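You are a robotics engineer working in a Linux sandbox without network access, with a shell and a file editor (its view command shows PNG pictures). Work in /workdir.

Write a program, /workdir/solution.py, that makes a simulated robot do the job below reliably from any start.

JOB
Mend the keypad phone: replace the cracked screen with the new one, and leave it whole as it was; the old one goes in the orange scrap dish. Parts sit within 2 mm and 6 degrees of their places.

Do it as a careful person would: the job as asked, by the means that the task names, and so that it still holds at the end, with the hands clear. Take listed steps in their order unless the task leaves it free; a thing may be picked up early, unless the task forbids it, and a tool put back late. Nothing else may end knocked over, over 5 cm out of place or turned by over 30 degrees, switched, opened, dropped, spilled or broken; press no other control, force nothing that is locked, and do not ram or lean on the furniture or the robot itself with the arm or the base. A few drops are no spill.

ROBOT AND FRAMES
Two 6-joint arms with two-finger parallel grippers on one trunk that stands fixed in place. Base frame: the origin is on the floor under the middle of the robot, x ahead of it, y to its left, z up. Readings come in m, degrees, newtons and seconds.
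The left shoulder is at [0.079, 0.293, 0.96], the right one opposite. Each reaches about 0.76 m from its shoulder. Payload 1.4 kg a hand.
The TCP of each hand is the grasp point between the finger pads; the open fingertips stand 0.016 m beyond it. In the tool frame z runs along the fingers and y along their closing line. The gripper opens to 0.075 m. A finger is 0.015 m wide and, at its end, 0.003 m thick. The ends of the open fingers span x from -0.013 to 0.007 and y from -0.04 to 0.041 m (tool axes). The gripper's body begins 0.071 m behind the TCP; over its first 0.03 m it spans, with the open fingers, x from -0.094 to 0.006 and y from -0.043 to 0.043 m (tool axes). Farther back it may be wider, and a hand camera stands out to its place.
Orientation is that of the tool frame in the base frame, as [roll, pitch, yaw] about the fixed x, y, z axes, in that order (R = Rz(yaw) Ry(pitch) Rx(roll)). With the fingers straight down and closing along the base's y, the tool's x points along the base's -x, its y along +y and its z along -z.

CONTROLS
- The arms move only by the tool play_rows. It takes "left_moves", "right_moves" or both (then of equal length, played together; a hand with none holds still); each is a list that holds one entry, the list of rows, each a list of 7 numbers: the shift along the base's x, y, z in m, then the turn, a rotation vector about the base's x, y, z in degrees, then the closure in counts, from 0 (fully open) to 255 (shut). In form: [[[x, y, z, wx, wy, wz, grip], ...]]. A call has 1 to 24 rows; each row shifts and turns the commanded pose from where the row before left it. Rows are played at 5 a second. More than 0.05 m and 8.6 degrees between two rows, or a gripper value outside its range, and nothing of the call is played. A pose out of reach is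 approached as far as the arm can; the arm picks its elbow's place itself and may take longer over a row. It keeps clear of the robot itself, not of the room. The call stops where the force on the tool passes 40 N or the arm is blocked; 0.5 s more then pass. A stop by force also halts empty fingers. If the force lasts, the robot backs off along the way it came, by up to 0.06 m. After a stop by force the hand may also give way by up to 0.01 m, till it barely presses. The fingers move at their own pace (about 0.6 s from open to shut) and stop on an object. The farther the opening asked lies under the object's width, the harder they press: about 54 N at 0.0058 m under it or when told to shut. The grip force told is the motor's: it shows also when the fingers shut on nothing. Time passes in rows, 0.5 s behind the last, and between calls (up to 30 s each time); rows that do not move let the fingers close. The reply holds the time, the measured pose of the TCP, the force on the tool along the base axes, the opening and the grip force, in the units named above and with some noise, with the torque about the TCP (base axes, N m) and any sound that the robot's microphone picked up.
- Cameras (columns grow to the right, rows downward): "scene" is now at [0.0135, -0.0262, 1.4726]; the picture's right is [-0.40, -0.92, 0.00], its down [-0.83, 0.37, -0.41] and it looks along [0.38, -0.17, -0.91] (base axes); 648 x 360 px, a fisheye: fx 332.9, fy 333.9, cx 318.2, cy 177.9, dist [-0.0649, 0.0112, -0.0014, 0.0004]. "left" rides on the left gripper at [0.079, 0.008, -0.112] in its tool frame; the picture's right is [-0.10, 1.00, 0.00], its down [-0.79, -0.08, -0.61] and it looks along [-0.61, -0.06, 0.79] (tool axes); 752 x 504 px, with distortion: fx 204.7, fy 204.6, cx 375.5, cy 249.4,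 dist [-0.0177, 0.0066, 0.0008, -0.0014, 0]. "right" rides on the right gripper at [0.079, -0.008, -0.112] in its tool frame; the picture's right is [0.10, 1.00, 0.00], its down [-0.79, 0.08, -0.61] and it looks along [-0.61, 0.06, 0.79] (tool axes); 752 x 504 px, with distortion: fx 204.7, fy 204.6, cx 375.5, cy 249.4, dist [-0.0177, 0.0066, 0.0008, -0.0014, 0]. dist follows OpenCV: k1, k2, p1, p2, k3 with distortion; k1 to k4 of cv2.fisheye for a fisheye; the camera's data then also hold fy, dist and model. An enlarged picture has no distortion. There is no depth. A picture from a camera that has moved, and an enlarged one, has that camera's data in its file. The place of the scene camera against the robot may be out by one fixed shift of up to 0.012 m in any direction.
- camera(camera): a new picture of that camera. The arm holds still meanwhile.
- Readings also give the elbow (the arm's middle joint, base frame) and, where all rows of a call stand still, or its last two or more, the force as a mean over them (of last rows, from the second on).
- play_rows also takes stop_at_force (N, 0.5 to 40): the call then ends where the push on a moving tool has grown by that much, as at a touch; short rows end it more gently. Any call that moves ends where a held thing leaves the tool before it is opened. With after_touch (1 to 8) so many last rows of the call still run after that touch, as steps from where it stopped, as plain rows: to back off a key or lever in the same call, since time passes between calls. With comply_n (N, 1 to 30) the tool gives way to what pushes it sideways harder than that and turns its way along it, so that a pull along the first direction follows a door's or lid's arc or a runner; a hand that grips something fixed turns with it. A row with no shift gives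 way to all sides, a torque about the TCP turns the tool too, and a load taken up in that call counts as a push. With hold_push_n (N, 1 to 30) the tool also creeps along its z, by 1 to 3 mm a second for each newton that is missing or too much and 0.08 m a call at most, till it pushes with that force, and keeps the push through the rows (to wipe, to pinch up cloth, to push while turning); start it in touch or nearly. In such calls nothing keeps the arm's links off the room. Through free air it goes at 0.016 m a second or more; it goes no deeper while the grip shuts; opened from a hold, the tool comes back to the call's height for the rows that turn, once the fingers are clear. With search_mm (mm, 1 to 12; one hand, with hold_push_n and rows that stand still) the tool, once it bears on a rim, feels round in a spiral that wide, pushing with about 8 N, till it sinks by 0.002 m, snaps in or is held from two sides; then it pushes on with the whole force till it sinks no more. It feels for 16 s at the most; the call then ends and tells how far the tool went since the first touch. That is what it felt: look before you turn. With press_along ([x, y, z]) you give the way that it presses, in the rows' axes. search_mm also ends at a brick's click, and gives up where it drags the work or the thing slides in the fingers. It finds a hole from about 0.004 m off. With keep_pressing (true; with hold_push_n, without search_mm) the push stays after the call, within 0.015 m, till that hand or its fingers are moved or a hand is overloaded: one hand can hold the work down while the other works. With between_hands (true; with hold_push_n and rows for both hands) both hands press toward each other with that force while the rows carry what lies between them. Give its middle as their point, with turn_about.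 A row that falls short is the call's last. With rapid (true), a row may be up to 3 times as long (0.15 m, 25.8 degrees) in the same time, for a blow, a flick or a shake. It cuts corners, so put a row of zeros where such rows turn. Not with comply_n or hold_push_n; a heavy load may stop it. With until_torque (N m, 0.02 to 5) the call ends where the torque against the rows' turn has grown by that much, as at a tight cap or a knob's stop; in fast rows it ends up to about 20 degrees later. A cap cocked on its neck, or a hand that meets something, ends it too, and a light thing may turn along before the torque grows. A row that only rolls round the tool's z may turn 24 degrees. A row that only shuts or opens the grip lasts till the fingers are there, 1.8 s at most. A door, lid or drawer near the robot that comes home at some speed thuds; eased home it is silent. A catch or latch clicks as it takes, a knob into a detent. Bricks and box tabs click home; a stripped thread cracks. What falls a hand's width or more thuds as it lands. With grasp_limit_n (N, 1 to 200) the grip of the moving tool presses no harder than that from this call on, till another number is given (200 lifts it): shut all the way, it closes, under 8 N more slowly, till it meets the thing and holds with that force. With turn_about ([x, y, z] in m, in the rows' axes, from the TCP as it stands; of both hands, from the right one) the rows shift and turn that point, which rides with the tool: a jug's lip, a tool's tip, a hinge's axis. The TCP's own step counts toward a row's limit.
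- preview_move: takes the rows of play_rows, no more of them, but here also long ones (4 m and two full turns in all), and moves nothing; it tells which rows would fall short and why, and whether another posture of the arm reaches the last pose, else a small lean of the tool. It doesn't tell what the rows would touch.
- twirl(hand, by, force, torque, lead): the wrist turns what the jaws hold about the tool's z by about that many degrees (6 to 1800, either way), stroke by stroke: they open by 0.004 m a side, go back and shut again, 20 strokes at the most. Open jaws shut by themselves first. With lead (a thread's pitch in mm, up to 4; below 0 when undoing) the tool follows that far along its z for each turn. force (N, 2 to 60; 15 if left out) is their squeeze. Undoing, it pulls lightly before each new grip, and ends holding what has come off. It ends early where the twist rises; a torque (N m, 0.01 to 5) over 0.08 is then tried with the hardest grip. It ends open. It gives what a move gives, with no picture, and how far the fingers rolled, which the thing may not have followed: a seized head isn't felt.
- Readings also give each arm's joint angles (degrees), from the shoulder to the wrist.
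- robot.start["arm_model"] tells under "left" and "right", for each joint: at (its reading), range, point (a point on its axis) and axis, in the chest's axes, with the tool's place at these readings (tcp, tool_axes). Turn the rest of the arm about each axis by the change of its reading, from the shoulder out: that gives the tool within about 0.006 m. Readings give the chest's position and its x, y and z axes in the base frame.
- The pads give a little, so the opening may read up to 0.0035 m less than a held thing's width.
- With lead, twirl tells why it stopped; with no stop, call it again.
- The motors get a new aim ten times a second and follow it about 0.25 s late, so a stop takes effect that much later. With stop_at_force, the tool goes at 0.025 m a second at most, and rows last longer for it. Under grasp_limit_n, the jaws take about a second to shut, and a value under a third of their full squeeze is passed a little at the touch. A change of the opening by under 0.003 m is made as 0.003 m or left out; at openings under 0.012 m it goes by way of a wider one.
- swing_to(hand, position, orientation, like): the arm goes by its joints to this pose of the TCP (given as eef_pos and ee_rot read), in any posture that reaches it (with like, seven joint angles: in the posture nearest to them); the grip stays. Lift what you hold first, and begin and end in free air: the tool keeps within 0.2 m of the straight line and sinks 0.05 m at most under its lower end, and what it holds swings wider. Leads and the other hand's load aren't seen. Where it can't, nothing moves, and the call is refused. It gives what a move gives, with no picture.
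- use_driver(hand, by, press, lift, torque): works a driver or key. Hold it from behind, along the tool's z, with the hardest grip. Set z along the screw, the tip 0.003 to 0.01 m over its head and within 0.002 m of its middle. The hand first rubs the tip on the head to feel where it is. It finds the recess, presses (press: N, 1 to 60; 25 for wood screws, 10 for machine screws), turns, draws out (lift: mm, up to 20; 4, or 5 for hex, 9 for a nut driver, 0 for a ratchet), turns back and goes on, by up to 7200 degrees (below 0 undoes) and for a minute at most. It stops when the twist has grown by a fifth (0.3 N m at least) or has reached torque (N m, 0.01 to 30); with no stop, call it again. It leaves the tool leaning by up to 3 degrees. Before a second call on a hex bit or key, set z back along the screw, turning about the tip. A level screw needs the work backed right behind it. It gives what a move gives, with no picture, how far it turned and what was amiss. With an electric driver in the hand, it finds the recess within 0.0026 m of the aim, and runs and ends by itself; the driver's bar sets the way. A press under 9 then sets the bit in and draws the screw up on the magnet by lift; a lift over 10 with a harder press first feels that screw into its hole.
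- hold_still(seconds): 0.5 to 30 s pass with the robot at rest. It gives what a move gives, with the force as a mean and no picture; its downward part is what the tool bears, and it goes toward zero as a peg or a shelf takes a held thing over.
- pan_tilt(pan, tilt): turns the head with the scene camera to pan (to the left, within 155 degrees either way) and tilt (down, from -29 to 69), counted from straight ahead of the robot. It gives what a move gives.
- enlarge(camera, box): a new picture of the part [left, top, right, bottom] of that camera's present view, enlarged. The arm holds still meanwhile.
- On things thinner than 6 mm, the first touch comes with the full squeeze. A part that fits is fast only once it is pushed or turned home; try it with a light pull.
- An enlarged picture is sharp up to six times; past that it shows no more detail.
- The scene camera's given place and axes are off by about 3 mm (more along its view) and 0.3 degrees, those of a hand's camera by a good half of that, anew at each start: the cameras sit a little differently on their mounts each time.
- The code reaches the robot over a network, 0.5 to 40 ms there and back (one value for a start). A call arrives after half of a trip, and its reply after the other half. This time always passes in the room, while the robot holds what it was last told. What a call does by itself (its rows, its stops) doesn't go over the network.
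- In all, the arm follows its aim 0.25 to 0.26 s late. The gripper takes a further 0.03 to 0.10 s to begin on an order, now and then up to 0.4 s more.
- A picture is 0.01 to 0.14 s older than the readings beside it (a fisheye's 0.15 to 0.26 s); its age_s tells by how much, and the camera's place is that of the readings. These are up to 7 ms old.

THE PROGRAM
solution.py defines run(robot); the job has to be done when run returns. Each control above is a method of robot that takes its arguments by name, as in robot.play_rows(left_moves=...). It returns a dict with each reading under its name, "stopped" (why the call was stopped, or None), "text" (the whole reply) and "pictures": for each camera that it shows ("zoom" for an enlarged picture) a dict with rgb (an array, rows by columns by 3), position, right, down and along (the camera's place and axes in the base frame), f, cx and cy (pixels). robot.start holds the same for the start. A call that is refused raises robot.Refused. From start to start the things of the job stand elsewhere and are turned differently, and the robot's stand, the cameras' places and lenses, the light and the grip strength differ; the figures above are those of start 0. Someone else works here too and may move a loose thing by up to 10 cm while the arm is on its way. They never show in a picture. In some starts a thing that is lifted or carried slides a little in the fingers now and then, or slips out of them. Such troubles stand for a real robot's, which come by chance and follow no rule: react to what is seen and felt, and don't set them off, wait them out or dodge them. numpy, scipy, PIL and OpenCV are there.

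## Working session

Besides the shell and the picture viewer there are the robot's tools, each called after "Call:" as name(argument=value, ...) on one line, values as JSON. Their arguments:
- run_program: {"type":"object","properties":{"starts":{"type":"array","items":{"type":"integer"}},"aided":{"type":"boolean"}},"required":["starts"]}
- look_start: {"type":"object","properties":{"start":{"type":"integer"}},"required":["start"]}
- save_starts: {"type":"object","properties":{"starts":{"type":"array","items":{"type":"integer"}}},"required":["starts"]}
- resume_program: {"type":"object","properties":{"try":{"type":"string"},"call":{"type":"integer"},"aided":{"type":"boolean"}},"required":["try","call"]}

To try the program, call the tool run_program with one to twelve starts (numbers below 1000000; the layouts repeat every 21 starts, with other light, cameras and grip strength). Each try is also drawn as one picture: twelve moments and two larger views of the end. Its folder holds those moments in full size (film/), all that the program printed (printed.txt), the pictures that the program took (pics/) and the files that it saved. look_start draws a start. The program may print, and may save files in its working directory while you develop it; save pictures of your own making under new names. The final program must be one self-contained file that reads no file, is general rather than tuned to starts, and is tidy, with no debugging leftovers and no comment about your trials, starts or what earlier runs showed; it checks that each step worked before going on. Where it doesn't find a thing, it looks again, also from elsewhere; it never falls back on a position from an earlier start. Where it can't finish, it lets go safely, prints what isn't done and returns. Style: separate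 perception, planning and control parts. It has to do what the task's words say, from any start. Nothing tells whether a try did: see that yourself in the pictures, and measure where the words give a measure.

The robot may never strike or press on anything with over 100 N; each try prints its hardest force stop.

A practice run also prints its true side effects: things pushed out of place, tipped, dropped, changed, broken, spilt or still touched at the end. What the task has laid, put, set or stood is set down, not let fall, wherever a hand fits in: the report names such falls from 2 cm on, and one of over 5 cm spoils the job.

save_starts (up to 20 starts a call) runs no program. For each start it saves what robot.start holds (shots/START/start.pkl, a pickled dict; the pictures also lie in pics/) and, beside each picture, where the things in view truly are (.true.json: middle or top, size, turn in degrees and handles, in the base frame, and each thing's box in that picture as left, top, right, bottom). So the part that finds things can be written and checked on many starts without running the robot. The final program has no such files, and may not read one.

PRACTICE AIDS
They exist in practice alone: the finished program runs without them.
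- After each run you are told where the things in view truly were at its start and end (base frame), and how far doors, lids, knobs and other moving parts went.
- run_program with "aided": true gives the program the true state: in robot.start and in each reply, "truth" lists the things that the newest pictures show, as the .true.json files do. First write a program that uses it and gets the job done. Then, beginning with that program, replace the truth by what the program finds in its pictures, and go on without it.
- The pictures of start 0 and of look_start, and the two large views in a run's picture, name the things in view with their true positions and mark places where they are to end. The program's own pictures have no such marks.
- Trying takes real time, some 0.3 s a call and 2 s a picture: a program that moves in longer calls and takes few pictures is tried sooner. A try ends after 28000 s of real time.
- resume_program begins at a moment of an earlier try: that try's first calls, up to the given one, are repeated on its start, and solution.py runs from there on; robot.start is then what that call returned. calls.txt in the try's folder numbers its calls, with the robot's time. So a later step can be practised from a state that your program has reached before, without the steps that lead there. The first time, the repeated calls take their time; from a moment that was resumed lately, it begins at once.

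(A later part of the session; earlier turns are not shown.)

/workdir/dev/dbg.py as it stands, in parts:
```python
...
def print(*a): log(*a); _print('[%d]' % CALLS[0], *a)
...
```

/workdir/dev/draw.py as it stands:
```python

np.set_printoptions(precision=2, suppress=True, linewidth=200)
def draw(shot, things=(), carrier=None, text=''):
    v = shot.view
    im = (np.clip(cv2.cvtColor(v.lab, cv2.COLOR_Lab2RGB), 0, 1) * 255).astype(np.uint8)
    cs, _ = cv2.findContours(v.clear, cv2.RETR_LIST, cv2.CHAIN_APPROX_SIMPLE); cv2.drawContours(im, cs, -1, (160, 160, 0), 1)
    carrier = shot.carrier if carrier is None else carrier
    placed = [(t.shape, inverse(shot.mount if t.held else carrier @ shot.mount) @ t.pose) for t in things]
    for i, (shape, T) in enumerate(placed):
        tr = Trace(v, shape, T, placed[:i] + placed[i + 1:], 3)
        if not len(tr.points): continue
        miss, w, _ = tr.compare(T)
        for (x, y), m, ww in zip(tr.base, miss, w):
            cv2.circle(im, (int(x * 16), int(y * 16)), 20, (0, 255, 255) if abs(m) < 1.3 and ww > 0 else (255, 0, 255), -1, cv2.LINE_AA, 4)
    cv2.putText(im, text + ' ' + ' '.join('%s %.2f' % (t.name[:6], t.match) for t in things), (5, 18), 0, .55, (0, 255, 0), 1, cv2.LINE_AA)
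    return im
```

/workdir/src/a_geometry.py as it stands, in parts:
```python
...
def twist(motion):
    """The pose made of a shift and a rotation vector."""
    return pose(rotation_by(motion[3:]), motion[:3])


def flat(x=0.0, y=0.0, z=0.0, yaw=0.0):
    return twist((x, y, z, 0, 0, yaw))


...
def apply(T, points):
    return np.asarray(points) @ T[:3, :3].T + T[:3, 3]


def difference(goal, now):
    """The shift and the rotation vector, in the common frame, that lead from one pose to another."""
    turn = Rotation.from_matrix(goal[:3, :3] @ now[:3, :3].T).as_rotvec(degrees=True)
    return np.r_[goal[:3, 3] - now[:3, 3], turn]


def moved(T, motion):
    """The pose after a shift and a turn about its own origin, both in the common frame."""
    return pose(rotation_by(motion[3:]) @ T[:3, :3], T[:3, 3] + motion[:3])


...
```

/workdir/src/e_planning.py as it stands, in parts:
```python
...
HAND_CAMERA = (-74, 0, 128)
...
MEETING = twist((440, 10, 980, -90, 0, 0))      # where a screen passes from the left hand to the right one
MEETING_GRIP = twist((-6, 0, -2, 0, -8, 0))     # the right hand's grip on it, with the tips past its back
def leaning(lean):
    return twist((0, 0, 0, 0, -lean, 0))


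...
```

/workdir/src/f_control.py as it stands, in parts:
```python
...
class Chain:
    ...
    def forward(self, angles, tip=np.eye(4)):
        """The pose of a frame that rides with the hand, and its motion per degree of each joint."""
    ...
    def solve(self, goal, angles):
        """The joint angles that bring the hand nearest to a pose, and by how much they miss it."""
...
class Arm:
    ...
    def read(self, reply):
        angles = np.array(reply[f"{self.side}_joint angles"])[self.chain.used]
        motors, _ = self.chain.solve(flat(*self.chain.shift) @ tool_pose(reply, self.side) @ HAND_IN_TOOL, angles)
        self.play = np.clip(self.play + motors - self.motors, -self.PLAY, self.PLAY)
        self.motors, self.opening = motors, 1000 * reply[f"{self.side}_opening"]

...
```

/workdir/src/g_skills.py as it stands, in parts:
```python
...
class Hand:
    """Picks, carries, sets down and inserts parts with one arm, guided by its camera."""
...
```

```bash
cd /workdir; cat src/a_geometry.py src/b_shapes.py src/c_perception.py
```

```text
"""Replace the cracked screen of a keypad phone that is clamped in a vise.

The cover and the screen frame (with the keypad in it) come off, the cracked screen goes into the
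orange dish, the new one into the pocket, and frame and cover are pressed back on. Every step is
steered and checked by fitting edge models of the parts to the camera's pictures.

Lengths are in mm, angles in degrees and forces in N. A pose is a 4 x 4 matrix.
"""
import copy
import itertools
from dataclasses import dataclass, replace

import cv2
import numpy as np
from scipy.spatial.transform import Rotation

# ======================================================================================
# Geometry
# ======================================================================================


def pose(rotation=np.eye(3), position=(0, 0, 0)):
    result = np.eye(4)
    result[:3, :3], result[:3, 3] = rotation, position
    return result


def rotation_by(vector):
    return cv2.Rodrigues(np.radians(np.asarray(vector, float)))[0]


def twist(motion):
    """The pose made of a shift and a rotation vector."""
    return pose(rotation_by(motion[3:]), motion[:3])


def flat(x=0.0, y=0.0, z=0.0, yaw=0.0):
    return twist((x, y, z, 0, 0, yaw))


def inverse(T):
    return pose(T[:3, :3].T, -T[:3, :3].T @ T[:3, 3])


def apply(T, points):
    return np.asarray(points) @ T[:3, :3].T + T[:3, 3]


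def difference(goal, now):
    """The shift and the rotation vector, in the common frame, that lead from one pose to another."""
    turn = Rotation.from_matrix(goal[:3, :3] @ now[:3, :3].T).as_rotvec(degrees=True)
    return np.r_[goal[:3, 3] - now[:3, 3], turn]


def moved(T, motion):
    """The pose after a shift and a turn about its own origin, both in the common frame."""
    return pose(rotation_by(motion[3:]) @ T[:3, :3], T[:3, 3] + motion[:3])


def raised(T, height):
    return flat(z=height) @ T


def offset_from(reference, T):
    """Shift and rotation vector of a pose, seen from the reference."""
    return difference(inverse(reference) @ T, np.eye(4))


def yaw_of(T):
    return np.degrees(np.arctan2(T[1, 0], T[0, 0]))


def slant_of(T):
    return np.degrees(np.arccos(np.clip(T[2, 2], -1, 1)))


def levelled(T):
    return flat(*T[:3, 3], yaw_of(T))


def unit(vectors):
    return vectors / np.maximum(np.linalg.norm(vectors, axis=-1, keepdims=True), 1e-9)


def within(motion, tolerance):
    return bool(np.all(np.abs(motion) <= tolerance))


# ======================================================================================
# Shapes of the things: the origin is the middle of the underside, x points to the screen's end
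# ======================================================================================

# The way the Lab colour changes from the outside of an edge to its inside.
ANY = np.zeros(3)
LIGHT, RED, YELLOW, LIME, GREEN, GOLD, ORANGE = unit(np.array(
    [(1, 0, 0), (0, 1, 0.3), (0.3, 0, 1), (0.6, -0.7, 0.4), (0.5, -1, 0.4), (0.5, 0.7, 0.7), (0.4, 0.4, 1)]))
GREY = np.array([0.5, -2, -0.8])    # a faint change, so it counts double


class Shape:
    """Straight edges and the boxes that hide what is behind them.

    An edge has a start, an end, its inward direction, a colour hint and a facing: it shows only
    where its wall faces the camera (1), only where it does not (-1), or in either case (0).
    """

    def __init__(self, edges, solids=()):
        self.edges = np.array(edges, float)
        self.start, self.end, self.inward, self.hint = np.split(self.edges[:, :12], 4, axis=1)
        self.facing = self.edges[:, 12]
        self.solids = np.array(solids, float).reshape(-1, 3, 2)
        self.radius = np.abs(np.r_[self.start, self.end][:, :2]).max()
        self.corners = np.array([point for box in self.solids for point in itertools.product(*box)])

    @property
    def size(self):
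        return np.ptp(self.solids[0], axis=1)

    def joined(self, other, shift):
        """This shape with another one set on it."""
        edges = other.edges + np.r_[shift, shift, np.zeros(7)]
        return Shape(np.r_[self.edges, edges], np.r_[self.solids, other.solids + np.reshape(shift, (3, 1))])


def outline(near, far, half_width, z, hint, trim=1.0, sides="nflr", y=0.0, facing=0):
    """The edges of a level rectangle: near, far, left and right."""
    left, right = y + half_width, y - half_width
    edges = {"n": [near, right + trim, z, near, left - trim, z, 1, 0, 0],
             "f": [far, right + trim, z, far, left - trim, z, -1, 0, 0],
             "l": [near + trim, left, z, far - trim, left, z, 0, -1, 0],
             "r": [near + trim, right, z, far - trim, right, z, 0, 1, 0]}
    return [np.r_[edges[side], hint, facing] for side in sides]


def discs(xs, ys, z, radius, hint):
    edges = []
    for x, y, angle in itertools.product(xs, ys, np.radians(range(0, 360, 45))):
        out = np.array([np.cos(angle), np.sin(angle), 0])
        middle, along = (x, y, z) + radius * out, np.cross((0, 0, 0.3), out)
        edges.append(np.r_[middle - along, middle + along, -out, hint, 0])
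    return edges


def block(half_length, half_width, bottom, top):
    return -half_length, half_length, -half_width, half_width, bottom, top


def screen_shape(half_length, half_width, face_up=True):
    edges = (outline(-half_length, half_length, half_width - 0.1, 3.95, LIGHT, 1, "nfflr")
             + outline(-half_length, half_length, half_width - 0.1, 0.1, LIGHT, facing=1))
    glass = (outline(1.5 - half_length, 0, half_width - 1.6, 4.2, -LIGHT, 1, "nlr")
             + outline(0, half_length - 1.5, half_width - 1.6, 4.2, ANY, 1, "lr"))
    return Shape(edges + glass if face_up else edges, [block(half_length, half_width, 0, 4)])


def finger_shape(opening):
    """The outlines of both fingers in the hand's frame."""
    lines = [((1, 0.08, 0), (7, 0.08, 0), (0, 0, 1)),
             ((13.82, 0.08, 2.7), (30.32, 0.08, 24.7), (-1, 0, 0)),
             ((-0.59, 3.47, 3.7), (-0.59, 6.29, 19.7), (0, -1, 0)),
             ((-0.94, 7.46, 27.7), (-0.94, 14.51, 44.7), (0, -1, 0)),
             ((-0.51, 0.3, 0.7), (-0.51, 1.5, 0.7), (1, 0, 1))]
    gap = np.array([0, opening / 2, 0])
    return Shape([np.r_[(start + gap) * side, (end + gap) * side, inward * side, -LIGHT, 0]
                  for start, end, inward in lines for side in np.array([(1, 1, 1), (1, -1, 1)])])


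def hand_hulls(opening):
    """Convex pieces that cover the fingers and the gripper's body, in the hand's frame."""
    sections = [(-1, 13, 4.5), (22, 30, 8), (50, 53, 18.5), (85, 65, 45)]
    fingers = [[(x, side * (opening / 2 + y), z) for z, front, thick in pair
                for x in (-2, front) for y in (-1, thick)]
               for side in (1, -1) for pair in zip(sections, sections[1:])]
    return fingers + [list(itertools.product((-3, 100), (-46, 46), (84, 100)))]


VISE = Shape(outline(-75.4, 0, 39.7, 7, LIGHT, 2, "n") + outline(0, 75.5, 39.7, 7, ANY, 2, "f")
             + outline(-75.5, 75.5, 39.83, 6.7, GREY, 2, "lr", 0.09) + discs((-65.85, 65.85), (-30, 30), 8.35, 3.2, ANY)
             + [edge for y in (-30, 30) for edge in outline(-66.2, -65.6, 2.7, 8.95, -LIGHT, 1, "nf", y)]
             + [edge for y in (-10.5, 10.5) for edge in outline(-69.8, 0, 5.5, 8.8, -LIGHT, 1, "n", y)]
             + outline(-70, -56, 15.75, 22, -LIGHT, 1, "lr")
             + outline(-68, 0, 13.9, 22.75, YELLOW, 1, "n") + outline(-68, -56, 13.95, 27.5, YELLOW, 1, "lr")
             + outline(-68, -56.45, 13.9, 28, LIME, 1, "f") + outline(56, 68.1, 13.9, 27.75, YELLOW, 1, "flr")
             + outline(-55.9, 0, 23.8, 23.15, RED, 4, "n"),
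             [block(75.7, 39.6, 0, 7.2), block(70, 16, 0, 22), block(68, 13.8, 22, 27.6),
              block(55.6, 23.4, 22.4, 30.3), (-76, -70, -4, 4, 11, 19)])
BOARD = Shape(outline(-51.5, 2.56, 19.1, 31.1, -RED, 1, "nlr") + outline(-51.5, 2.56, 19.1, 31.4, GREEN, 1, "f")
              + discs(-44.05 + 9 * np.arange(5), (-10.95, 0, 10.95), 31.1, 2.56, GOLD)
              + outline(2.6, 51.7, 19.6, 30.7, -RED, 1, "flr") + outline(4.6, 49.4, 17.45, 31.1, GREEN, 1, "flr"),
              [(2.5, 4.6, -19.6, 19.6, 31.1, 33)])
SCREEN, SCREEN_BACK = screen_shape(22, 17), screen_shape(22, 17, face_up=False)
CROSSWISE = {SCREEN: screen_shape(17, 22), SCREEN_BACK: screen_shape(17, 22, face_up=False)}
CROSSWISE.update({crosswise: shape for shape, crosswise in CROSSWISE.items()})
GLASS = Shape(outline(-20.5, 20.5, 15.4, 4.2, -LIGHT), [block(20, 15, 0, 4)])
FRAME = Shape(outline(-54.1, 53.9, 21.7, 6.2, ANY) + outline(-54.1, 53.9, 21.8, 0.2, ANY)
              + outline(7, 46.9, 14.95, 6.2, -LIGHT) + outline(-51.7, -2.4, 19.75, 6.2, -LIGHT, 1, "lr"),
              [block(53.9, 21.8, 0, 6.2)])
KEYPAD = Shape(outline(-21, 21, 16, 6.75, LIGHT, 2, "lr"), [block(21, 16, 2, 6.75)])
KEYPAD_IN_FRAME = (-27, 0, 2.7)
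COVER = Shape(outline(-56.25, 56, 23.9, 8.27, ANY, 4) + outline(50.45, 52.1, 5.9, 8.27, -RED, 0.3, "nf")
              + outline(6.25, 47.4, 15.43, 8.27, -RED, 1, "nlr") + outline(6.25, 47.4, 15.43, 8.27, -LIGHT, 1, "f")
              + outline(-48.8, -4.9, 16.7, 8.27, -RED, 1, "nlr"),
              [block(56, 23.8, 0, 8.3)])
MAT = Shape(outline(-95, 95, 65, 3, LIGHT, 3), [block(95, 65, 0, 3)])
DISH = Shape(outline(-45, 45, 37.5, 19.7, ORANGE, 7, facing=-1) + outline(-43.2, 43.2, 35.7, 0.5, ORANGE, 7, facing=1),
             [wall for x, y in ((-43.5, -36), (40.5, 33))
              for wall in ((x, x + 3, -36, 36, 0, 20), (-43.5, 43.5, y, y + 3, 0, 20))])


@dataclass(frozen=True)
class Part:
    """A part of the phone: where it sits, and how it is gripped and put back."""
    shape: Shape
    seat: np.ndarray    # its place in the vise's frame
    heel: float         # where along it the fingertips' heels go
    bite: tuple         # the least and the most that they may stay above its underside
    squeeze: float
    entry: float        # the height over its seat from which it may touch the phone
    snaps: bool         # whether it has to be pressed home
    draw: tuple = (0, 0)    # the force that holds it against its guides meanwhile


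PARTS = {
    "cracked screen": Part(SCREEN, flat(27, 0, 31.1), -3, (0.3, 3.0), 20, 2, False),
    "new screen": Part(SCREEN, flat(27, 0, 31.1), -3, (1.2, 2.9), 20, 2, False),
    "frame": Part(FRAME.joined(KEYPAD, KEYPAD_IN_FRAME), flat(0, 0, 30.3), -9, (0.7, 3.7), 35, 5, True, (-3.5, -1)),
    "cover": Part(COVER, flat(0, 0, 30.3), -4, (1.2, 5.0), 35, 7, True),
}
SCREEN_CORNER = flat(-22, -17)      # near, right and below
FRAME_REST, SCREEN_REST = flat(30, 31, 13), flat(58, -34, 14)     # the mat's blocks
DISH_FLOOR = flat(z=4)


# ======================================================================================
# Perception: fitting shapes to pictures
# ======================================================================================

LOOSE = (3, 3, 2, 2, 2, 3)


@dataclass(eq=False)
class Thing:
    """A shape at a pose: in the base frame or, while it is held, in the hand's frame."""
    name: str
    shape: Shape
    pose: np.ndarray
    slack: tuple = LOOSE    # how far the pose may be off, along and about its own axes
    held: bool = False
    match: float = 0.0      # the share of its visible edges that the last picture confirmed
    turn: int = 0           # by how much the shape and the pose are turned against the thing's own frame

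    def turned(self, turn):
        """The same screen, described from another of its sides."""
        shape = CROSSWISE[self.shape] if (turn - self.turn) % 180 else self.shape
        return replace(self, shape=shape, pose=self.pose @ flat(yaw=turn - self.turn), turn=turn)


class View:
    """An undistorted picture in Lab colours, with the parts that the fingers hide marked."""

    def __init__(self, picture):
        lab = cv2.cvtColor(picture["rgb"].astype(np.float32) / 255, cv2.COLOR_RGB2Lab)
        self.lab = cv2.GaussianBlur(lab, (0, 0), 0.8)
        self.f = picture["f"]
        self.centre = np.array([picture["cx"], picture["cy"]])
        self.clear = np.zeros(lab.shape[:2], np.uint8)
        self.clear[6:-6, 6:-6] = 1

    def pixels(self, points):
        return self.f * points[..., :2] / np.maximum(points[..., 2:], 1) + self.centre

    def hide(self, points):
        hull = cv2.convexHull(np.round(self.pixels(points)).astype(np.int32))
        cv2.fillConvexPoly(self.clear, hull, 0)

    def shows(self, points):
        size = np.array(self.clear.shape[::-1])
        column, row = np.clip(self.pixels(points), 0, size - 1).astype(int).T
        return (self.clear[row, column] > 0) & (points[:, 2] > 20)

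    def from_above(self, image, T, half, cell):
        """The image as it falls on the xy plane of T (camera frame), `half` cells to each side."""
        lens = np.array([[self.f, 0, self.centre[0]], [0, self.f, self.centre[1]], [0, 0, 1]])
        corner = apply(T, (-half * cell, -half * cell, 0))
        mapping = lens @ np.column_stack([T[:3, 0] * cell, T[:3, 1] * cell, corner])
        return cv2.warpPerspective(image, mapping, (2 * half + 1,) * 2,
                                   flags=cv2.INTER_LINEAR | cv2.WARP_INVERSE_MAP)


def camera_pose(picture):
    axes = np.column_stack([picture["right"], picture["down"], picture["along"]])
    return pose(Rotation.from_matrix(axes).as_matrix(), 1000 * np.array(picture["position"]))


def hidden_by(shape, T, points, margin):
    """Which of the points (camera frame) lie behind the solids of a shape at T."""
    local = apply(inverse(T), points)[:, None]
    rays = unit(inverse(T)[:3, 3] - local)
    rays[np.abs(rays) < 1e-9] = 1e-9
    low = (shape.solids[:, :, 0] - margin - local) / rays
    high = (shape.solids[:, :, 1] + margin - local) / rays
    enter, leave = np.minimum(low, high).max(axis=2), np.maximum(low, high).min(axis=2)
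    return (leave > np.maximum(enter, 1.2 if margin > 0 else 0)).any(axis=1)


def edge_points(shape, T, counts):
    """Evenly spread points of the edges that the shape does not hide itself, and their edges."""
    edge = np.repeat(np.arange(len(counts)), counts)
    share = np.concatenate([(np.arange(n) + 0.5) / n for n in counts])
    points = shape.start[edge] + share[:, None] * (shape.end - shape.start)[edge]
    facing = np.sign(((points - inverse(T)[:3, 3]) * shape.inward[edge]).sum(axis=1))
    keep = ~hidden_by(shape, T, apply(T, points), -0.35) & (facing * shape.facing[edge] >= 0)
    return points[keep], edge[keep]


def rise(change, hint):
    """How strongly a change of colour runs the way of the hint; without a hint any way counts."""
    along = np.maximum((change * hint).sum(axis=-1), 0)
    return np.where(hint.any(axis=-1), along, np.linalg.norm(change, axis=-1))


class Trace:
    """The steps of colour that a picture has across the visible edges of one shape."""

    def __init__(self, view, shape, T, others, reach):
        self.view, self.reach = view, reach
        spans = view.pixels(apply(T, shape.end)) - view.pixels(apply(T, shape.start))
        counts = np.clip(np.linalg.norm(spans, axis=1) / 9, 1, 60).astype(int)
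        points, edge = edge_points(shape, T, counts)
        keep = view.shows(apply(T, points))
        for other, where in others:
            keep &= ~hidden_by(other, where, apply(T, points), 0.4)
        self.points, edge = points[keep], edge[keep]
        self.crosswise = np.abs(shape.inward[edge, 0]) > 0.5
        if not keep.any():
            return
        self.base = view.pixels(apply(T, self.points))
        along = unit(spans[edge])
        across = along[:, ::-1] * (-1, 1)
        inside = view.pixels(apply(T, self.points + 0.1 * shape.inward[edge])) - self.base
        self.across = across * np.sign((inside * across).sum(axis=1, keepdims=True))

        steps = np.arange(-reach - 2, reach + 2.01, 0.5)
        line = self.base[:, None] + steps[None, :, None] * self.across[:, None]
        profile = np.mean([cv2.remap(view.lab, (line + k * along[:, None]).astype(np.float32), None,
                                     cv2.INTER_LINEAR, borderMode=cv2.BORDER_REPLICATE)
                           for k in (-3, -1.5, 0, 1.5, 3)], axis=0)
        strength = rise(profile[:, 2:] - profile[:, :-2], shape.hint[edge][:, None])
        before, here, after = strength[:, :-2], strength[:, 1:-1], strength[:, 2:]
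        peak = (here >= before) & (here > after) & (here > 1.0)
        vertex = steps[2:-2] + 0.25 * (before - after) / np.minimum(before - 2 * here + after, -1e-6)
        self.places, self.strength = np.where(peak, vertex, 0), np.where(peak, here, 0)

    def compare(self, T):
        """With the shape at T: each point's miss in pixels, its weight, and its pixels per mm."""
        points = apply(T, self.points)
        place = ((self.view.pixels(points) - self.base) * self.across).sum(axis=1)
        misses = self.places - place[:, None]
        merit = self.strength * np.exp(-0.5 * (misses / (self.reach / 1.5)) ** 2)
        best = np.arange(len(points)), merit.argmax(axis=1)
        weight = np.minimum(self.strength[best] / 4, 1) / (1 + (misses[best] / (self.reach / 5)) ** 2)
        depthwise = -(self.across * points[:, :2]).sum(axis=1) / points[:, 2]
        slope = np.column_stack([self.across, depthwise]) * self.view.f / points[:, 2:]
        return misses[best], weight, slope

    def match(self, T):
        """The share of the points that lie on an edge; lengthwise and crosswise edges count alike."""
        miss, weight, _ = self.compare(T)
        hit = (weight > 0) / (1 + (miss / 1.35) ** 4)
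        shares = [(hit[group].sum() + 0.5) / (group.sum() + 2) for group in (self.crosswise, ~self.crosswise)]
        return float(np.sqrt(np.prod(shares)))


def adjust(view, shape, guess, slack, others, reaches=(14, 9, 6, 4, 3)):
    """The pose near a guess at which a shape fits the picture best, and its match (camera frame)."""
    T, stiffness = guess, 1 / np.square(slack)
    for reach in reaches:
        trace = Trace(view, shape, T, others, reach)
        if not len(trace.points):
            return T, 0.0
        for _ in range(4):
            miss, weight, slope = trace.compare(T)
            slope = slope @ T[:3, :3]
            rows = np.hstack([slope, np.radians(np.cross(trace.points, slope))])
            weighted = rows.T * weight / (0.5 * reach) ** 2
            pull = weighted @ miss - stiffness * offset_from(guess, T)
            T = T @ twist(np.linalg.solve(weighted @ rows + np.diag(stiffness), pull))
    return T, trace.match(T)


def adjust_thoroughly(view, shape, guess, slack, others):
    """Adjust from several poses: edges that lie close together are easily taken for each other."""
    def best_of(trials):
        fits = [best] + [adjust(view, shape, T, slack, others, (6, 4, 3)) for T in trials]
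        return max(fits, key=lambda fit: fit[1] - 0.03 * np.linalg.norm(offset_from(guess, fit[0]) / slack))

    best = adjust(view, shape, guess, slack, others)
    ray = unit(best[0][:3, 3])
    best = best_of([guess] + [flat(*size * ray) @ best[0] for size in (-1.5, 1.5)])
    if best[1] < 0.87:
        across = 1.3 * unit(np.cross(ray, best[0][:3, 1]))
        best = best_of([flat(*shift * across) @ best[0] @ twist((0, 0, 0, 0, pitch * 100 / shape.radius, 0))
                        for shift, pitch in itertools.product(range(-2, 3), repeat=2) if abs(shift * pitch) < 3])
    return best


def candidates(view, camera, shape, guess, span, cell, turns=(0,), lifts=(0,), count=1):
    """The likeliest poses of a shape that is slid, turned and lifted about a guess."""
    reach, border = int(span / cell), int(shape.radius / cell) + 2
    size = 2 * reach + 1
    per_cell = view.f * cell / np.linalg.norm(guess[:3, 3] - camera[:3, 3])
    image = cv2.GaussianBlur(view.lab, (0, 0), 0.6 * per_cell)
    counts = np.ceil(np.linalg.norm(shape.end - shape.start, axis=1) / 9).astype(int)
    found = []
    for lift, turn in itertools.product(lifts, turns):
        trial = guess @ flat(z=lift, yaw=turn)
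        T = inverse(camera) @ trial
        points, edges = edge_points(shape, T, counts)
        total = np.zeros((size, size), np.float32)
        for height in np.unique(points[:, 2]):
            plane = (T @ flat(z=height), reach + border, cell)
            top = view.from_above(image, *plane)
            unseen = cv2.erode(view.from_above(view.clear, *plane), None) == 0
            slopes = [cv2.Sobel(top, -1, *order, scale=1 / 8) for order in ((1, 0), (0, 1))]
            for edge in np.unique(edges[points[:, 2] == height]):
                change = cv2.addWeighted(slopes[0], shape.inward[edge, 0], slopes[1], shape.inward[edge, 1], 0)
                hint = shape.hint[edge].astype(np.float32)
                score = np.maximum(change @ hint, 0) if hint.any() else np.linalg.norm(change, axis=2)
                score /= score + 2
                score[unseen] = 0.3
                for x, y in np.round(points[edges == edge, :2] / cell).astype(int) + border:
                    total += score[y:y + size, x:x + size]
        for _ in range(count):
            _, best, _, (x, y) = cv2.minMaxLoc(total)
            found.append((best / max(len(points), 1), trial @ flat((x - reach) * cell, (y - reach) * cell)))
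            cv2.circle(total, (x, y), int(10 / cell), 0, -1)
    distinct, alike = [], (8, 8, 60, 90, 90, 15)
    for _, T in sorted(found, key=lambda item: -item[0]):
        if len(distinct) < count and not any(within(offset_from(other, T), alike) for other in distinct):
            distinct.append(T)
    return distinct
```

```bash
cd /workdir; cat runs/072_start152/calls.txt | sed -n 120,175p | cut -c1-200; cat dev/res.sh; cat dev/dbg.py; cat dev/t42.py; cat dev/t43.py; cat dev/drop.py
```

```text
120 191.9 s play_rows
121 194.1 s play_rows
122 194.1 s enlarge
123 197.3 s play_rows
124 197.4 s enlarge
125 198.3 s enlarge
126 199.2 s play_rows
127 201.4 s play_rows
128 201.4 s enlarge
129 203.4 s play_rows
130 203.4 s enlarge
131 205.2 s play_rows
132 207.0 s play_rows
133 208.7 s play_rows
134 210.5 s play_rows
135 211.4 s play_rows
136 212.8 s play_rows
137 212.8 s enlarge
138 213.9 s play_rows
139 215.7 s play_rows
140 215.7 s enlarge
141 217.6 s play_rows
142 219.3 s play_rows
143 221.1 s play_rows
144 222.9 s play_rows
145 223.8 s play_rows
146 225.6 s play_rows
147 225.6 s enlarge
148 226.7 s play_rows
149 228.4 s play_rows
150 228.5 s enlarge
151 230.3 s play_rows
152 232.1 s play_rows
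153 233.0 s play_rows
154 234.8 s play_rows
155 234.9 s enlarge
156 235.9 s play_rows
157 237.7 s play_rows
158 237.8 s enlarge
159 239.6 s play_rows
160 240.5 s play_rows
161 242.4 s play_rows
162 242.5 s enlarge
163 244.3 s play_rows
164 244.3 s enlarge
165 247.5 s play_rows
166 252.9 s play_rows
167 254.2 s play_rows
168 255.2 s play_rows
169 256.0 s play_rows
170 256.9 s play_rows
171 260.3 s play_rows
172 261.2 s play_rows
173 262.0 s play_rows
174 262.9 s play_rows
175 263.7 s play_rows
#!/bin/bash
# usage: res.sh run state [script]
cd /workdir; echo "STATE='$(cat runs/$1/state$2.txt)'" > /tmp/state.py; dev/build.sh dev/draw.py dev/dbg.py /tmp/state.py $3

import pickle, time, base64, zlib
np.set_printoptions(precision=2, suppress=True, linewidth=200)
CALLS = [0]
LOG = open('log.txt', 'w')
_print = print
def log(*a): _print('[%d]' % CALLS[0], *[round(x, 2) if isinstance(x, float) else x for x in a], file=LOG, flush=True)
def print(*a): log(*a); _print('[%d]' % CALLS[0], *a)
class Counted:
    def __init__(s, robot): s._r = robot; s.start = robot.start; s.Refused = robot.Refused; s.last = robot.start
    def __getattr__(s, n):
        f = getattr(s._r, n)
        def g(**k):
            CALLS[0] += 1; s.last = r = f(**k); return r
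        return g
SHOTS, META = [], []
def _dump(): _flush(); pickle.dump(META, open('meta.pkl', 'wb'))
_fh, _fd, _fit, _find = Cameras.from_hand, Cameras.from_head, Shot.fit, Shot.find
def _flush():
    while SHOTS:
        sh = SHOTS.pop(0); best = {}
        for t, carrier, T in sh.fits:
            if t.match >= best.get(t.name, (t,))[0].match: best[t.name] = (t, T)
        META.append(dict(call=sh.call, mount=sh.mount, carrier=sh.carrier, f=sh.view.f, centre=sh.view.centre, clear=np.packbits(sh.view.clear), fits={k: (T, t.match, t.held) for k, (t, T) in best.items()}))
        s2 = Shot(sh.view, np.eye(4)); ths = [replace(t, pose=T, held=False) for t, T in best.values()]
        cv2.imwrite('v%03d.jpg' % sh.call, draw(s2, ths, text=str(sh.call))[:, :, ::-1])
def _new(f):
    def g(*a, **k):
        _flush(); sh = f(*a, **k); sh.fits = []; sh.call = CALLS[0]; SHOTS.append(sh); return sh
    return g
Cameras.from_hand, Cameras.from_head = _new(_fh), _new(_fd)
def _fit2(self, thing, others=(), method=adjust):
    r = _fit(self, thing, others, method)
    if hasattr(self, 'fits'): self.fits.append((r, self.carrier, self.seen(r)))
    return r
Shot.fit = _fit2
def freeze(job):
    bench = job.bench
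    d = dict(calls=CALLS[0], steps=job.left_steps, side=job.hand.arm.side, bench=dict(rest={k: v for k, v in bench.__dict__.items() if k not in ('cameras', 'things')}, things={k: (t.pose, t.held, t.match) for k, t in bench.things.items()},
             lenses={k: {a: (b.shape if a == 'rgb' else b) for a, b in v.items()} for k, v in bench.cameras.lenses.items()}),
             hands=[dict(hand={k: v for k, v in h.__dict__.items() if k not in ('arm', 'bench')}, chain=h.arm.chain.__dict__, friction=h.arm.friction.__dict__, arm={k: v for k, v in h.arm.__dict__.items() if k not in ('robot', 'chain', 'friction')}) for h in (job.left, job.right)])
    open('state%03d.txt' % CALLS[0], 'w').write(base64.b64encode(zlib.compress(pickle.dumps(d))).decode())
def thaw(robot, text):
    d = pickle.loads(zlib.decompress(base64.b64decode(text))); CALLS[0] = d['calls']; b = d['bench']
    new = lambda c, dd: (lambda o: (o.__dict__.update(dd), o)[1])(c.__new__(c))
    lenses = {k: {a: (np.zeros(x) if a == 'rgb' else x) for a, x in v.items()} for k, v in b['lenses'].items()}
    shapes = dict(mat=MAT, dish=DISH, keypad=KEYPAD, **{k: p.shape for k, p in PARTS.items() if k != 'keypad'})
    bench = new(Bench, dict(b['rest'], cameras=new(Cameras, dict(robot=robot, lenses=lenses)),
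                            things={k: Thing(k, shapes[k], p, LOOSE, h, m) for k, (p, h, m) in b['things'].items()}))
    hands = {h['arm']['side']: new(Hand, dict(h['hand'], bench=bench, arm=new(Arm, dict(h['arm'], robot=robot, chain=new(Chain, h['chain']), friction=new(Friction, h['friction']))))) for h in d['hands']}
    g = globals(); B, H = Bench, Hand
    g['Bench'], g['Hand'] = (lambda r: bench), (lambda r, side, b: hands[side])
    job = Job(robot); g['Bench'], g['Hand'] = B, H
    if 'AFTER' in g: g['AFTER'](job)
    job.hand = hands[d['side']]; job.steps = job.steps[len(job.steps) - d['steps']:]
    return job
def run(robot):
    robot = Counted(robot); job = thaw(robot, STATE) if 'STATE' in globals() else Job(robot)
    def wrap(i, text, f):
        def g(*a):
            job.left_steps = n - i; log('==', text, robot.last.get('time_s'))
            if job.bench.vise is not None: freeze(job)
            return f(*a)
        return g
    n = len(job.steps); job.steps = [(*s[:-1], wrap(i, s[0], s[-1])) for i, s in enumerate(job.steps)]
    try: job.run()
    finally: _dump(); log('cpu', time.process_time())
exec(open('/workdir/dev/off.py').read())
import base64,zlib
d=pickle.loads(zlib.decompress(base64.b64decode(open('runs/071_start152/state125.txt').read())))
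chs=[]
for h in d['hands']:
    ch=Chain.__new__(Chain); ch.__dict__.update(h['chain']); ch.shift=np.zeros(3); chs.append(ch)
def path(ch,start,goal):
    a,m=ch.solve(start,ch.zero); mo=difference(goal,start); worst=m; marg=99
    for s in np.linspace(0,1,15)[1:]:
        a,m=ch.solve(moved(start,mo*s),a); worst=max(worst,m)
    return a,worst,min((a-ch.low).min(),(ch.high-a).min())
for giver in (0,1):
  sg=1-2*giver
  for spin in (0,-45,45,-90,90):
   for yaw in (0,15):
    S=flat(400,0,950,sg*yaw)@twist((0,0,0,-90*sg,0,0))@flat(yaw=spin*sg)
    out=[]
    for lean in (4,30):
        a,w,m=path(chs[giver],flat(450,80,850)@leaning(lean),S@leaning(lean)); out.append('G%d %s w%.0f m%.0f'%(lean,a.round(),w,m))
    for turn in (90,-90):
        T=S@twist((0,0,0,180,0,0))@flat(yaw=turn)@leaning(20)
        a,w,m=path(chs[1-giver],Hand.RESTS['left' if giver else 'right'],T@flat(z=70)); out.append('T%d %s w%.0f m%.0f'%(turn,a.round(),w,m))
    if giver==0: print(giver,spin,yaw,' | '.join(out).replace('.',''))
exec(open('/workdir/dev/t42.py').read().split('for giver in')[0])
from scipy.optimize import differential_evolution
def marg(ch,T,seed):
    a,m=ch.solve(T,np.array(seed,float))
    lo,hi=ch.low.copy(),ch.high.copy(); lo[2]=35; hi[2]=150
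    return min((a-lo).min(),(hi-a).min())-m,a
def poses(p,turn):
    x,y,z,yaw,roll,spin,lean=p
    S=flat(x,y,z,yaw)@twist((0,0,0,roll,0,0))@flat(yaw=spin)
    T=S@twist((0,0,0,180,0,0))@flat(yaw=turn)@leaning(lean)
    return [(0,S@leaning(4)),(0,S@leaning(32)),(1,T),(1,T@flat(z=70)),(0,S@leaning(18)@flat(z=70))]
def cost(p,turn):
    return -min(marg(chs[i],T,(20,40,100,0,40,80))[0] for i,T in poses(p,turn))
turn=int(sys.argv[1])
r=differential_evolution(cost,[(380,520),(-80,80),(900,1000),(-40,40),(-125,-55),(-90,90),(0,30)],args=(turn,),maxiter=25,popsize=8,seed=1,polish=False)
print(turn,r.x,r.fun)
for i,T in poses(r.x,turn): print(i,marg(chs[i],T,(20,40,100,0,40,80)),apply(T,(0,0,200)),apply(T,HAND_CAMERA),apply(T,(100,0,90)))

_run0 = run
def run(robot):
    rng = np.random.default_rng(int(robot.start['pictures']['scene']['rgb'].astype(np.int64).sum()) + SEED)
    want = dict(todo=list(NAMES) if ALL else [rng.choice(NAMES)], skip=rng.integers(0, 2), armed=False)
    travel, play = Hand.travel, Arm.play_aims
    def travel2(self, goal):
        if self.held in want['todo'] and np.linalg.norm(difference(goal, self.arm.hand)[:2]) > 45:
            if self.held in ('frame', 'cover') and want['skip'] and want.setdefault('first', self.bench.seated[:]) == self.bench.seated and 'new screen' not in self.bench.seated: pass
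            else: want['armed'] = self.held
        travel(self, goal)
    def play2(self, aims, **o):
        xy = np.array([self.chain.forward(a)[0][:2, 3] for a in aims]); d = np.linalg.norm(xy - xy[0], axis=1)
        if want['armed'] and d[-1] > 35:
            share = rng.uniform(0.08, 0.92)
            k = int(np.argmax(d > share * d[-1])); aims = aims[:k + 2]; rows = self.rows_to(aims)
            for r in rows[k:]: r[6] = 255 * (1 - (self.opening + 6) / 75)
            rows = rows + [[0, 0, 0, 0, 0, 0, rows[-1][6]], [0, 0, 0, 0, 0, 0, 255.0]]
            for f in range(0, len(rows), 24): self.read(self.robot.play_rows(**{f"{self.side}_moves": [rows[f:f + 24]]}))
            self.aim = aims[-1]; print('DROP', want['armed'], round(share, 2)); want['todo'].remove(want['armed']); want['armed'] = False
            raise Interrupted('dropped')
        play(self, aims, **o)
    Hand.travel, Arm.play_aims = travel2, play2
    _run0(robot)
```

View /workdir/runs/072_start152/film.png

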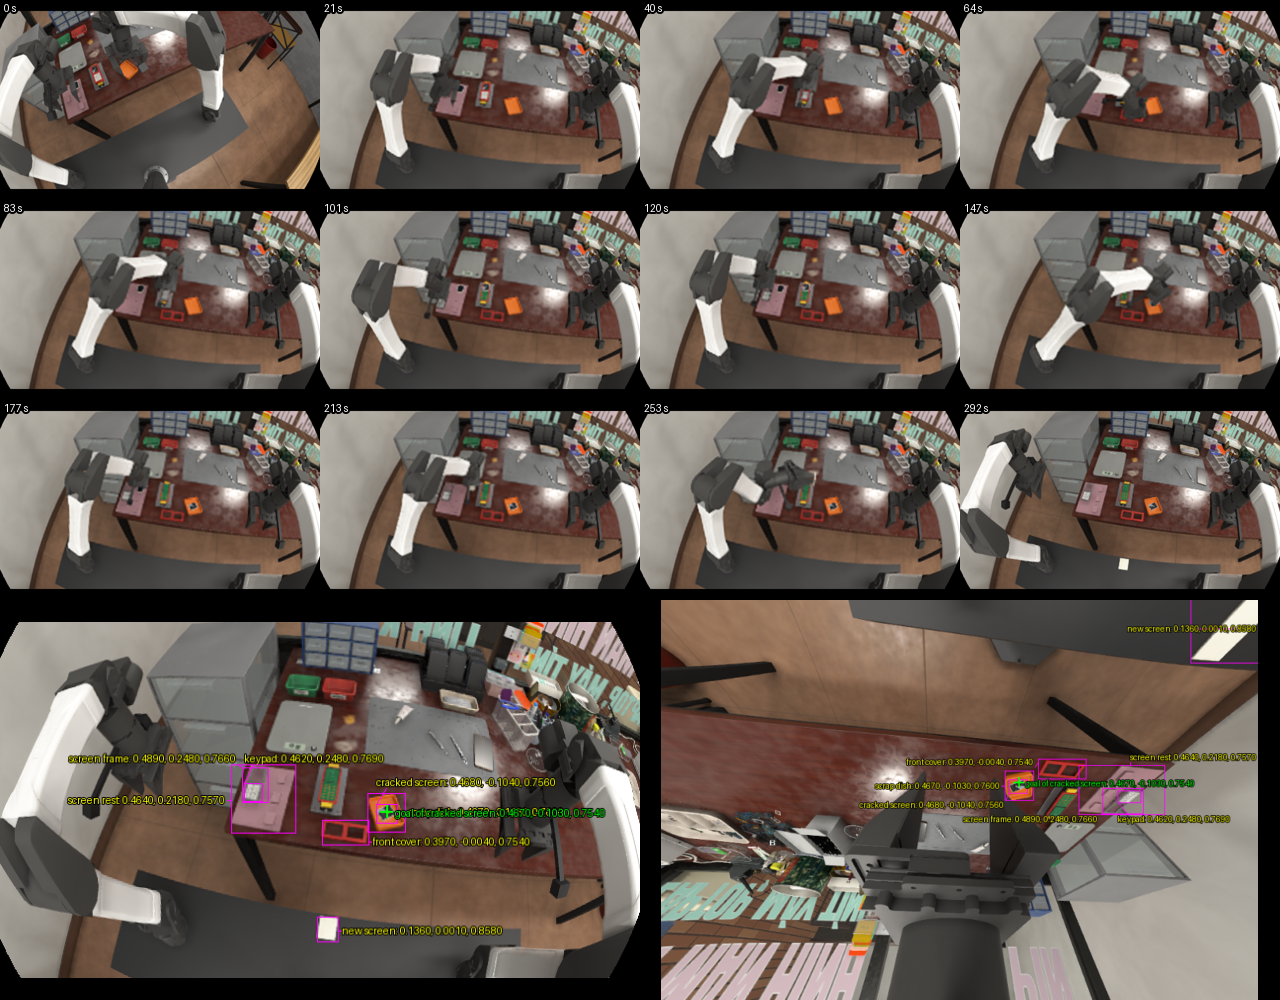

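```bash
cd /workdir; cat dev/off.py | head -30; cat > dev/t44.py <<'E'
exec(open('/workdir/dev/t42.py').read().split('for giver in')[0])
L,R=chs
print('limits',R.low,R.high)
S=MEETING
T=S@twist((0,0,4,180,0,0))@flat(yaw=90)
a0,m=R.solve(Hand.RESTS['right'],R.zero); print('rest R',a0,m)
for d in (100,65,25,0):
    G=T@flat(z=d)@MEETING_GRIP
    print(d,R.solve(G,a0),R.solve(G,np.array((20,40,100,0,40,80.))),G[:3,3])
G=T@flat(z=65)@MEETING_GRIP
a=a0; mo=difference(G,Hand.RESTS['right'])
for s in np.linspace(0,1,12):
    a,m=R.solve(moved(Hand.RESTS['right'],mo*s),a); print(round(s,2),a,round(m,1))
a1,_=R.solve(G,np.array((20,40,100,0,40,80.)))
for s in np.linspace(0,1,8):
    H=R.forward(a0+(a1-a0)*s)[0]; print(round(s,2),H[:3,3],apply(H,HAND_CAMERA),apply(H,(0,0,200)))
b0,m=L.solve(Hand.RESTS['left'],L.zero); print('rest L',b0,m)
for lean in (4,18,32):
    for d in (0,60):
        print(lean,d,L.solve(S@leaning(lean)@flat(z=d),b0))
E
python3 dev/t44.py
```

```text
import pickle,glob,time,sys,json
for f in sorted(glob.glob('/workdir/src/*.py')): exec(compile(open(f).read(),f,'exec'))
exec(open('/workdir/dev/draw.py').read())
from PIL import Image
log=lambda *a:None
def shots(run):
    M=pickle.load(open(f'/workdir/runs/{run}/meta.pkl','rb')); fs=sorted(glob.glob(f'/workdir/runs/{run}/pics/*zoom.png'),key=lambda f:int(f.split('/')[-1].split('_')[0]))
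    for m,f in zip(M,fs[len(fs)-len(M):]): m['file']=f; m['run']=run
    return M
def mk(m):
    v=View(dict(rgb=np.array(Image.open(m['file']).convert('RGB')),f=m['f'],cx=m['centre'][0],cy=m['centre'][1]))
    v.clear=np.unpackbits(m['clear'])[:v.clear.size].reshape(v.clear.shape)
    return Shot(v,np.eye(4))
def steps(run):
    return [(int(l.split(']')[0][1:]),l.split('== ')[1].rsplit(' ',1)[0]) for l in open(f'/workdir/runs/{run}/log.txt') if '==' in l]
def montage(ims,cols,out='/tmp/m.png',W=2000):
    h=max(i.shape[0] for i in ims); w=max(i.shape[1] for i in ims); rows=-(-len(ims)//cols)
    M=np.zeros((h*rows,w*cols,3),np.uint8)
    for k,i in enumerate(ims): M[k//cols*h:k//cols*h+i.shape[0],k%cols*w:k%cols*w+i.shape[1]]=i
    if M.shape[1]>W: M=cv2.resize(M,None,fx=W/M.shape[1],fy=W/M.shape[1],interpolation=cv2.INTER_AREA)
    cv2.imwrite(out,M[:,:,::-1])
limits [-148.  -88.    2.  -88.    2. -118.] [173. 118. 175.  88. 178. 118.]
rest R [  0.03 -11.43 102.28  81.15  90.01   0.03] 0.00013894066100148415
100 (array([  4.49,  41.94, 122.18, -88.  ,   8.81,  56.28]), np.float64(137.6201335765025)) (array([  4.49,  41.94, 122.18, -88.  ,   8.81,  56.28]), np.float64(137.62013357650144)) [440. -84. 974.]
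65 (array([  9.64,  38.85, 122.51, -88.  ,  12.42,  38.05]), np.float64(75.18534502259251)) (array([  9.64,  38.85, 122.51, -88.  ,  12.42,  38.05]), np.float64(75.18534502259229)) [440. -49. 974.]
25 (array([ 15.35,  37.62, 120.68, -88.  ,  17.26,  26.63]), np.float64(28.951538815072364)) (array([ 15.35,  37.62, 120.68, -88.  ,  17.26,  26.63]), np.float64(28.951538815071608)) [440.  -9. 974.]
0 (array([ 18.78,  37.59, 118.96, -88.  ,  20.36,  22.2 ]), np.float64(7.814985631551133)) (array([ 18.78,  37.59, 118.96, -88.  ,  20.36,  22.2 ]), np.float64(7.814985631551629)) [440.  16. 974.]
0.0 [  0.03 -11.43 102.28  81.15  90.01   0.03] 0.0
0.09 [  1.   -13.97 105.33  74.53  82.86  -4.01] 0.0
0.18 [  1.5  -16.06 109.07  67.15  75.28  -7.83] 0.0
0.27 [  1.69 -17.47 113.33  58.95  67.29 -11.3 ] 0.0
0.36 [  1.77 -17.93 117.86  49.72  58.99 -14.28] 0.0
0.45 [  1.94 -17.13 122.41  39.14  50.55 -16.51] 0.0
0.55 [  2.36 -14.76 126.71  26.73  42.16 -17.67] 0.0
0.64 [  3.13 -10.48 130.45  11.73  34.01 -17.19] 0.0
0.73 [  4.27  -3.88 133.31  -7.16  26.36 -14.03] 0.0
0.82 [  5.77   5.81 134.77 -32.56  19.57  -5.99] 0.0
0.91 [  7.57  20.49 132.66 -68.53  14.44  11.13] 0.0
1.0 [  9.64  38.85 122.51 -88.    12.42  38.05] 75.2
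0.0 [ 260. -300. 1015.] [ 168.91 -300.   1131.46] [ 232.17 -300.   1213.05]
0.14 [ 360.09 -253.2   984.25] [ 244.56 -273.72 1074.2 ] [ 287.25 -293.43 1166.12]
0.29 [ 441.15 -204.31  970.46] [ 311.27 -245.99 1027.5 ] [ 335.59 -284.97 1119.96]
0.43 [ 495.41 -156.95  968.75] [ 363.1  -219.47  989.84] [ 375.05 -275.63 1075.65]
0.57 [ 519.11 -114.94  971.87] [ 396.87 -196.92  957.82] [ 404.19 -266.47 1033.77]
0.71 [513.06 -81.68 971.97] [ 412.57 -180.65  927.6 ] [ 422.4  -258.51  994.7 ]
0.86 [482.28 -59.59 962.38] [ 412.98 -172.21  896.23] [ 429.81 -252.56  958.84]
1.0 [434.91 -49.76 939.08] [ 402.57 -172.11  862.62] [ 427.   -249.23  926.78]
rest L [-15.03  -9.67 100.84  81.1   87.93 -14.89] 0.0007152416731956249
4 0 (array([ 14.16,  38.77, 112.44, -61.22,  18.16,  90.01]), np.float64(0.0016383168099581135))
4 60 (array([  6.26,  36.61, 116.69, -63.32,  10.26,  90.02]), np.float64(0.002248399380404114))
18 0 (array([ 15.33,  32.32, 125.07, -67.4 ,  33.33,  90.01]), np.float64(0.0001503801499734143))
18 60 (array([  7.22,  28.33, 132.79, -71.12,  25.22,  90.01]), np.float64(0.0045201880746459895))
32 0 (array([ 18.58,  26.78, 135.76, -72.54,  50.58,  90.01]), np.float64(0.00011443635679401161))
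32 60 (array([ 11.28,  21.02, 146.61, -77.63,  43.28,  90.01]), np.float64(0.0012182373894577426))
```

```bash
cd /workdir; (timeout 500 python3 dev/t43.py -90 > /tmp/a.txt &  timeout 500 python3 dev/t43.py 90 > /tmp/b.txt; wait); cat /tmp/a.txt /tmp/b.txt
```

```text
-90 [488.7  -51.02 975.21   6.72 -83.48 -11.02  29.66] -20.61075280500648
0 (np.float64(29.580311210570844), array([ 20.44,  40.76,  97.46, -37.22,  31.58,  69.16])) [451.86 144.54 995.2 ] [393.58  62.16 973.39] [ 568.81   53.18 1003.94]
0 (np.float64(22.92075881675136), array([ 26.64,  33.12, 121.68, -65.08,  64.71,  77.34])) [365.39 106.44 974.32] [353.01   5.21 958.27] [509.93  80.05 996.93]
1 (np.float64(21.52261965320786), array([ 8.1 , 39.95, 85.04, 38.1 , 23.67, 96.48])) [ 491.42 -235.66 1052.01] [ 474.81 -141.61 1091.23] [ 511.05 -171.38  919.41]
1 (np.float64(20.61075280500648), array([-0.23, 42.78, 73.04, 66.74, 22.61, 75.35])) [ 492.37 -300.29 1078.89] [ 475.76 -206.23 1118.11] [ 512.   -236.01  946.29]
0 (np.float64(25.26410108025857), array([ 15.51,  27.77, 124.74, -58.12,  39.99,  74.17])) [377.29 194.57 988.5 ] [340.88  99.94 968.99] [ 512.04  133.89 1004.66]
90 [422.61  12.13 991.05  -4.59 -89.04  -5.79   0.09] -11.846079713238789
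0 (np.float64(11.846079713238789), array([ 14.44,  35.13, 112.59, -55.42,  13.85,  81.92])) [424.73 212.11 992.98] [350.36 140.97 984.75] [ 523.04  100.97 1002.1 ]
0 (np.float64(12.87485911416859), array([ 17.76,  25.24, 136.7 , -75.12,  45.07,  86.83])) [331.08 189.78 983.19] [298.67  91.84 979.03] [469.75 138.   996.96]
1 (np.float64(22.690721727403623), array([ 20.84,  20.1 , 127.31, -59.87,  25.44,  -3.58])) [ 406.66 -187.2   987.38] [ 419.96 -114.69  915.09] [ 405.23  -78.58 1088.87]
1 (np.float64(12.838611616543128), array([ 10.22,  16.57, 133.59, -64.28,  14.84,  -1.81])) [ 401.08 -256.96  986.1 ] [ 414.37 -184.45  913.81] [ 399.64 -148.35 1087.59]
0 (np.float64(15.95429723383245), array([  5.09,  26.38, 132.89, -72.04,  18.43,  86.83])) [360.41 274.84 986.93] [305.38 187.71 980.54] [482.53 190.88 998.72]
```

```bash
cd /workdir; cat > dev/t45.py <<'E'
exec(open('/workdir/dev/t42.py').read().split('for giver in')[0])
L,R=chs
def marg(ch,a):
    lo,hi=ch.low.copy(),ch.high.copy(); lo[2]=35; hi[2]=150
    return min((a-lo).min(),(hi-a).min())
def line(ch,a,goal):
    start=ch.forward(a)[0]; mo=difference(goal,start); w=99
    for s in np.linspace(0,1,9)[1:]:
        a,m=ch.solve(moved(start,mo*s),a); w=min(w,marg(ch,a)-m+ (12 if s<0.3 else 0))
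    return a,w
aR=R.solve(Hand.RESTS['right'],R.zero)[0]; aL=L.solve(flat(450,150,850)@leaning(12),L.zero)[0]
def ev(x,y,z,roll,lean,show=False):
    S=twist((x,y,z,roll,0,0)); T=S@twist((0,0,4,0,180,0))@flat(yaw=90); G=flat(-5,0,-2)@leaning(lean)
    ws=[]
    a,w=line(R,aR,T@flat(z=65)@G); ws.append(w)
    if show: print('R',a)
    a,w=line(R,a,T@G); ws.append(w)
    if show: print('R',a)
    for l in (4,32):
        a,w=line(L,aL,S@leaning(l)); ws.append(w)
        if show: print('L',a)
        a,w=line(L,a,S@leaning(l)@flat(z=60)); ws.append(w)
        if show: print('L',a)
    return ws
if __name__=='__main__':
    res=[]
    for x,y,z,roll,lean in itertools.product((460,490),(-60,-30,0),(960,),(-90,-80,-70),(16,24,30)):
        ws=ev(x,y,z,roll,lean); res.append((min(ws),x,y,z,roll,lean,np.round(ws)))
    for r in sorted(res,key=lambda r:-r[0])[:14]: print(r)
E
timeout 550 python3 dev/t45.py
```

```text
(np.float64(1.4219794833866337), 460, -30, 960, -90, 30, array([ 1.,  3., 20., 13., 15.,  9.]))
(np.float64(0.544351767847477), 460, -60, 960, -90, 30, array([ 1., 10., 24., 17., 17., 10.]))
(np.float64(0.3247256603090094), 490, -30, 960, -90, 30, array([ 0.,  4., 19., 12., 19., 13.]))
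(np.float64(-2.870903334768963), 460, -30, 960, -90, 24, array([ 0., -3., 20., 13., 15.,  9.]))
(np.float64(-4.755522118930349), 460, -60, 960, -80, 30, array([-5.,  5., 26., 20., 28., 15.]))
(np.float64(-4.912139091978841), 460, -60, 960, -90, 24, array([-5.,  8., 24., 17., 17., 10.]))
(np.float64(-5.036016226781688), 490, -60, 960, -90, 30, array([-5., 11., 23., 16., 21., 14.]))
(np.float64(-5.74514564722371), 490, -30, 960, -90, 24, array([-6.,  1., 19., 12., 19., 13.]))
(np.float64(-6.065833380385976), 490, 0, 960, -90, 30, array([ 1., -6., 16.,  9., 18., 12.]))
(np.float64(-8.377082650850186), 490, -30, 960, -80, 30, array([-5., -8., 22., 16., 32., 20.]))
(np.float64(-11.696489121881681), 460, 0, 960, -90, 30, array([  2., -12.,  17.,   9.,  14.,   8.]))
(np.float64(-13.243723526001117), 490, -60, 960, -90, 24, array([-13.,   9.,  23.,  16.,  21.,  14.]))
(np.float64(-13.29484444915741), 490, -60, 960, -80, 30, array([-13.,   7.,  25.,  19.,  35.,  22.]))
(np.float64(-13.879273464241452), 460, -60, 960, -80, 24, array([-14.,  -7.,  26.,  20.,  28.,  15.]))
```

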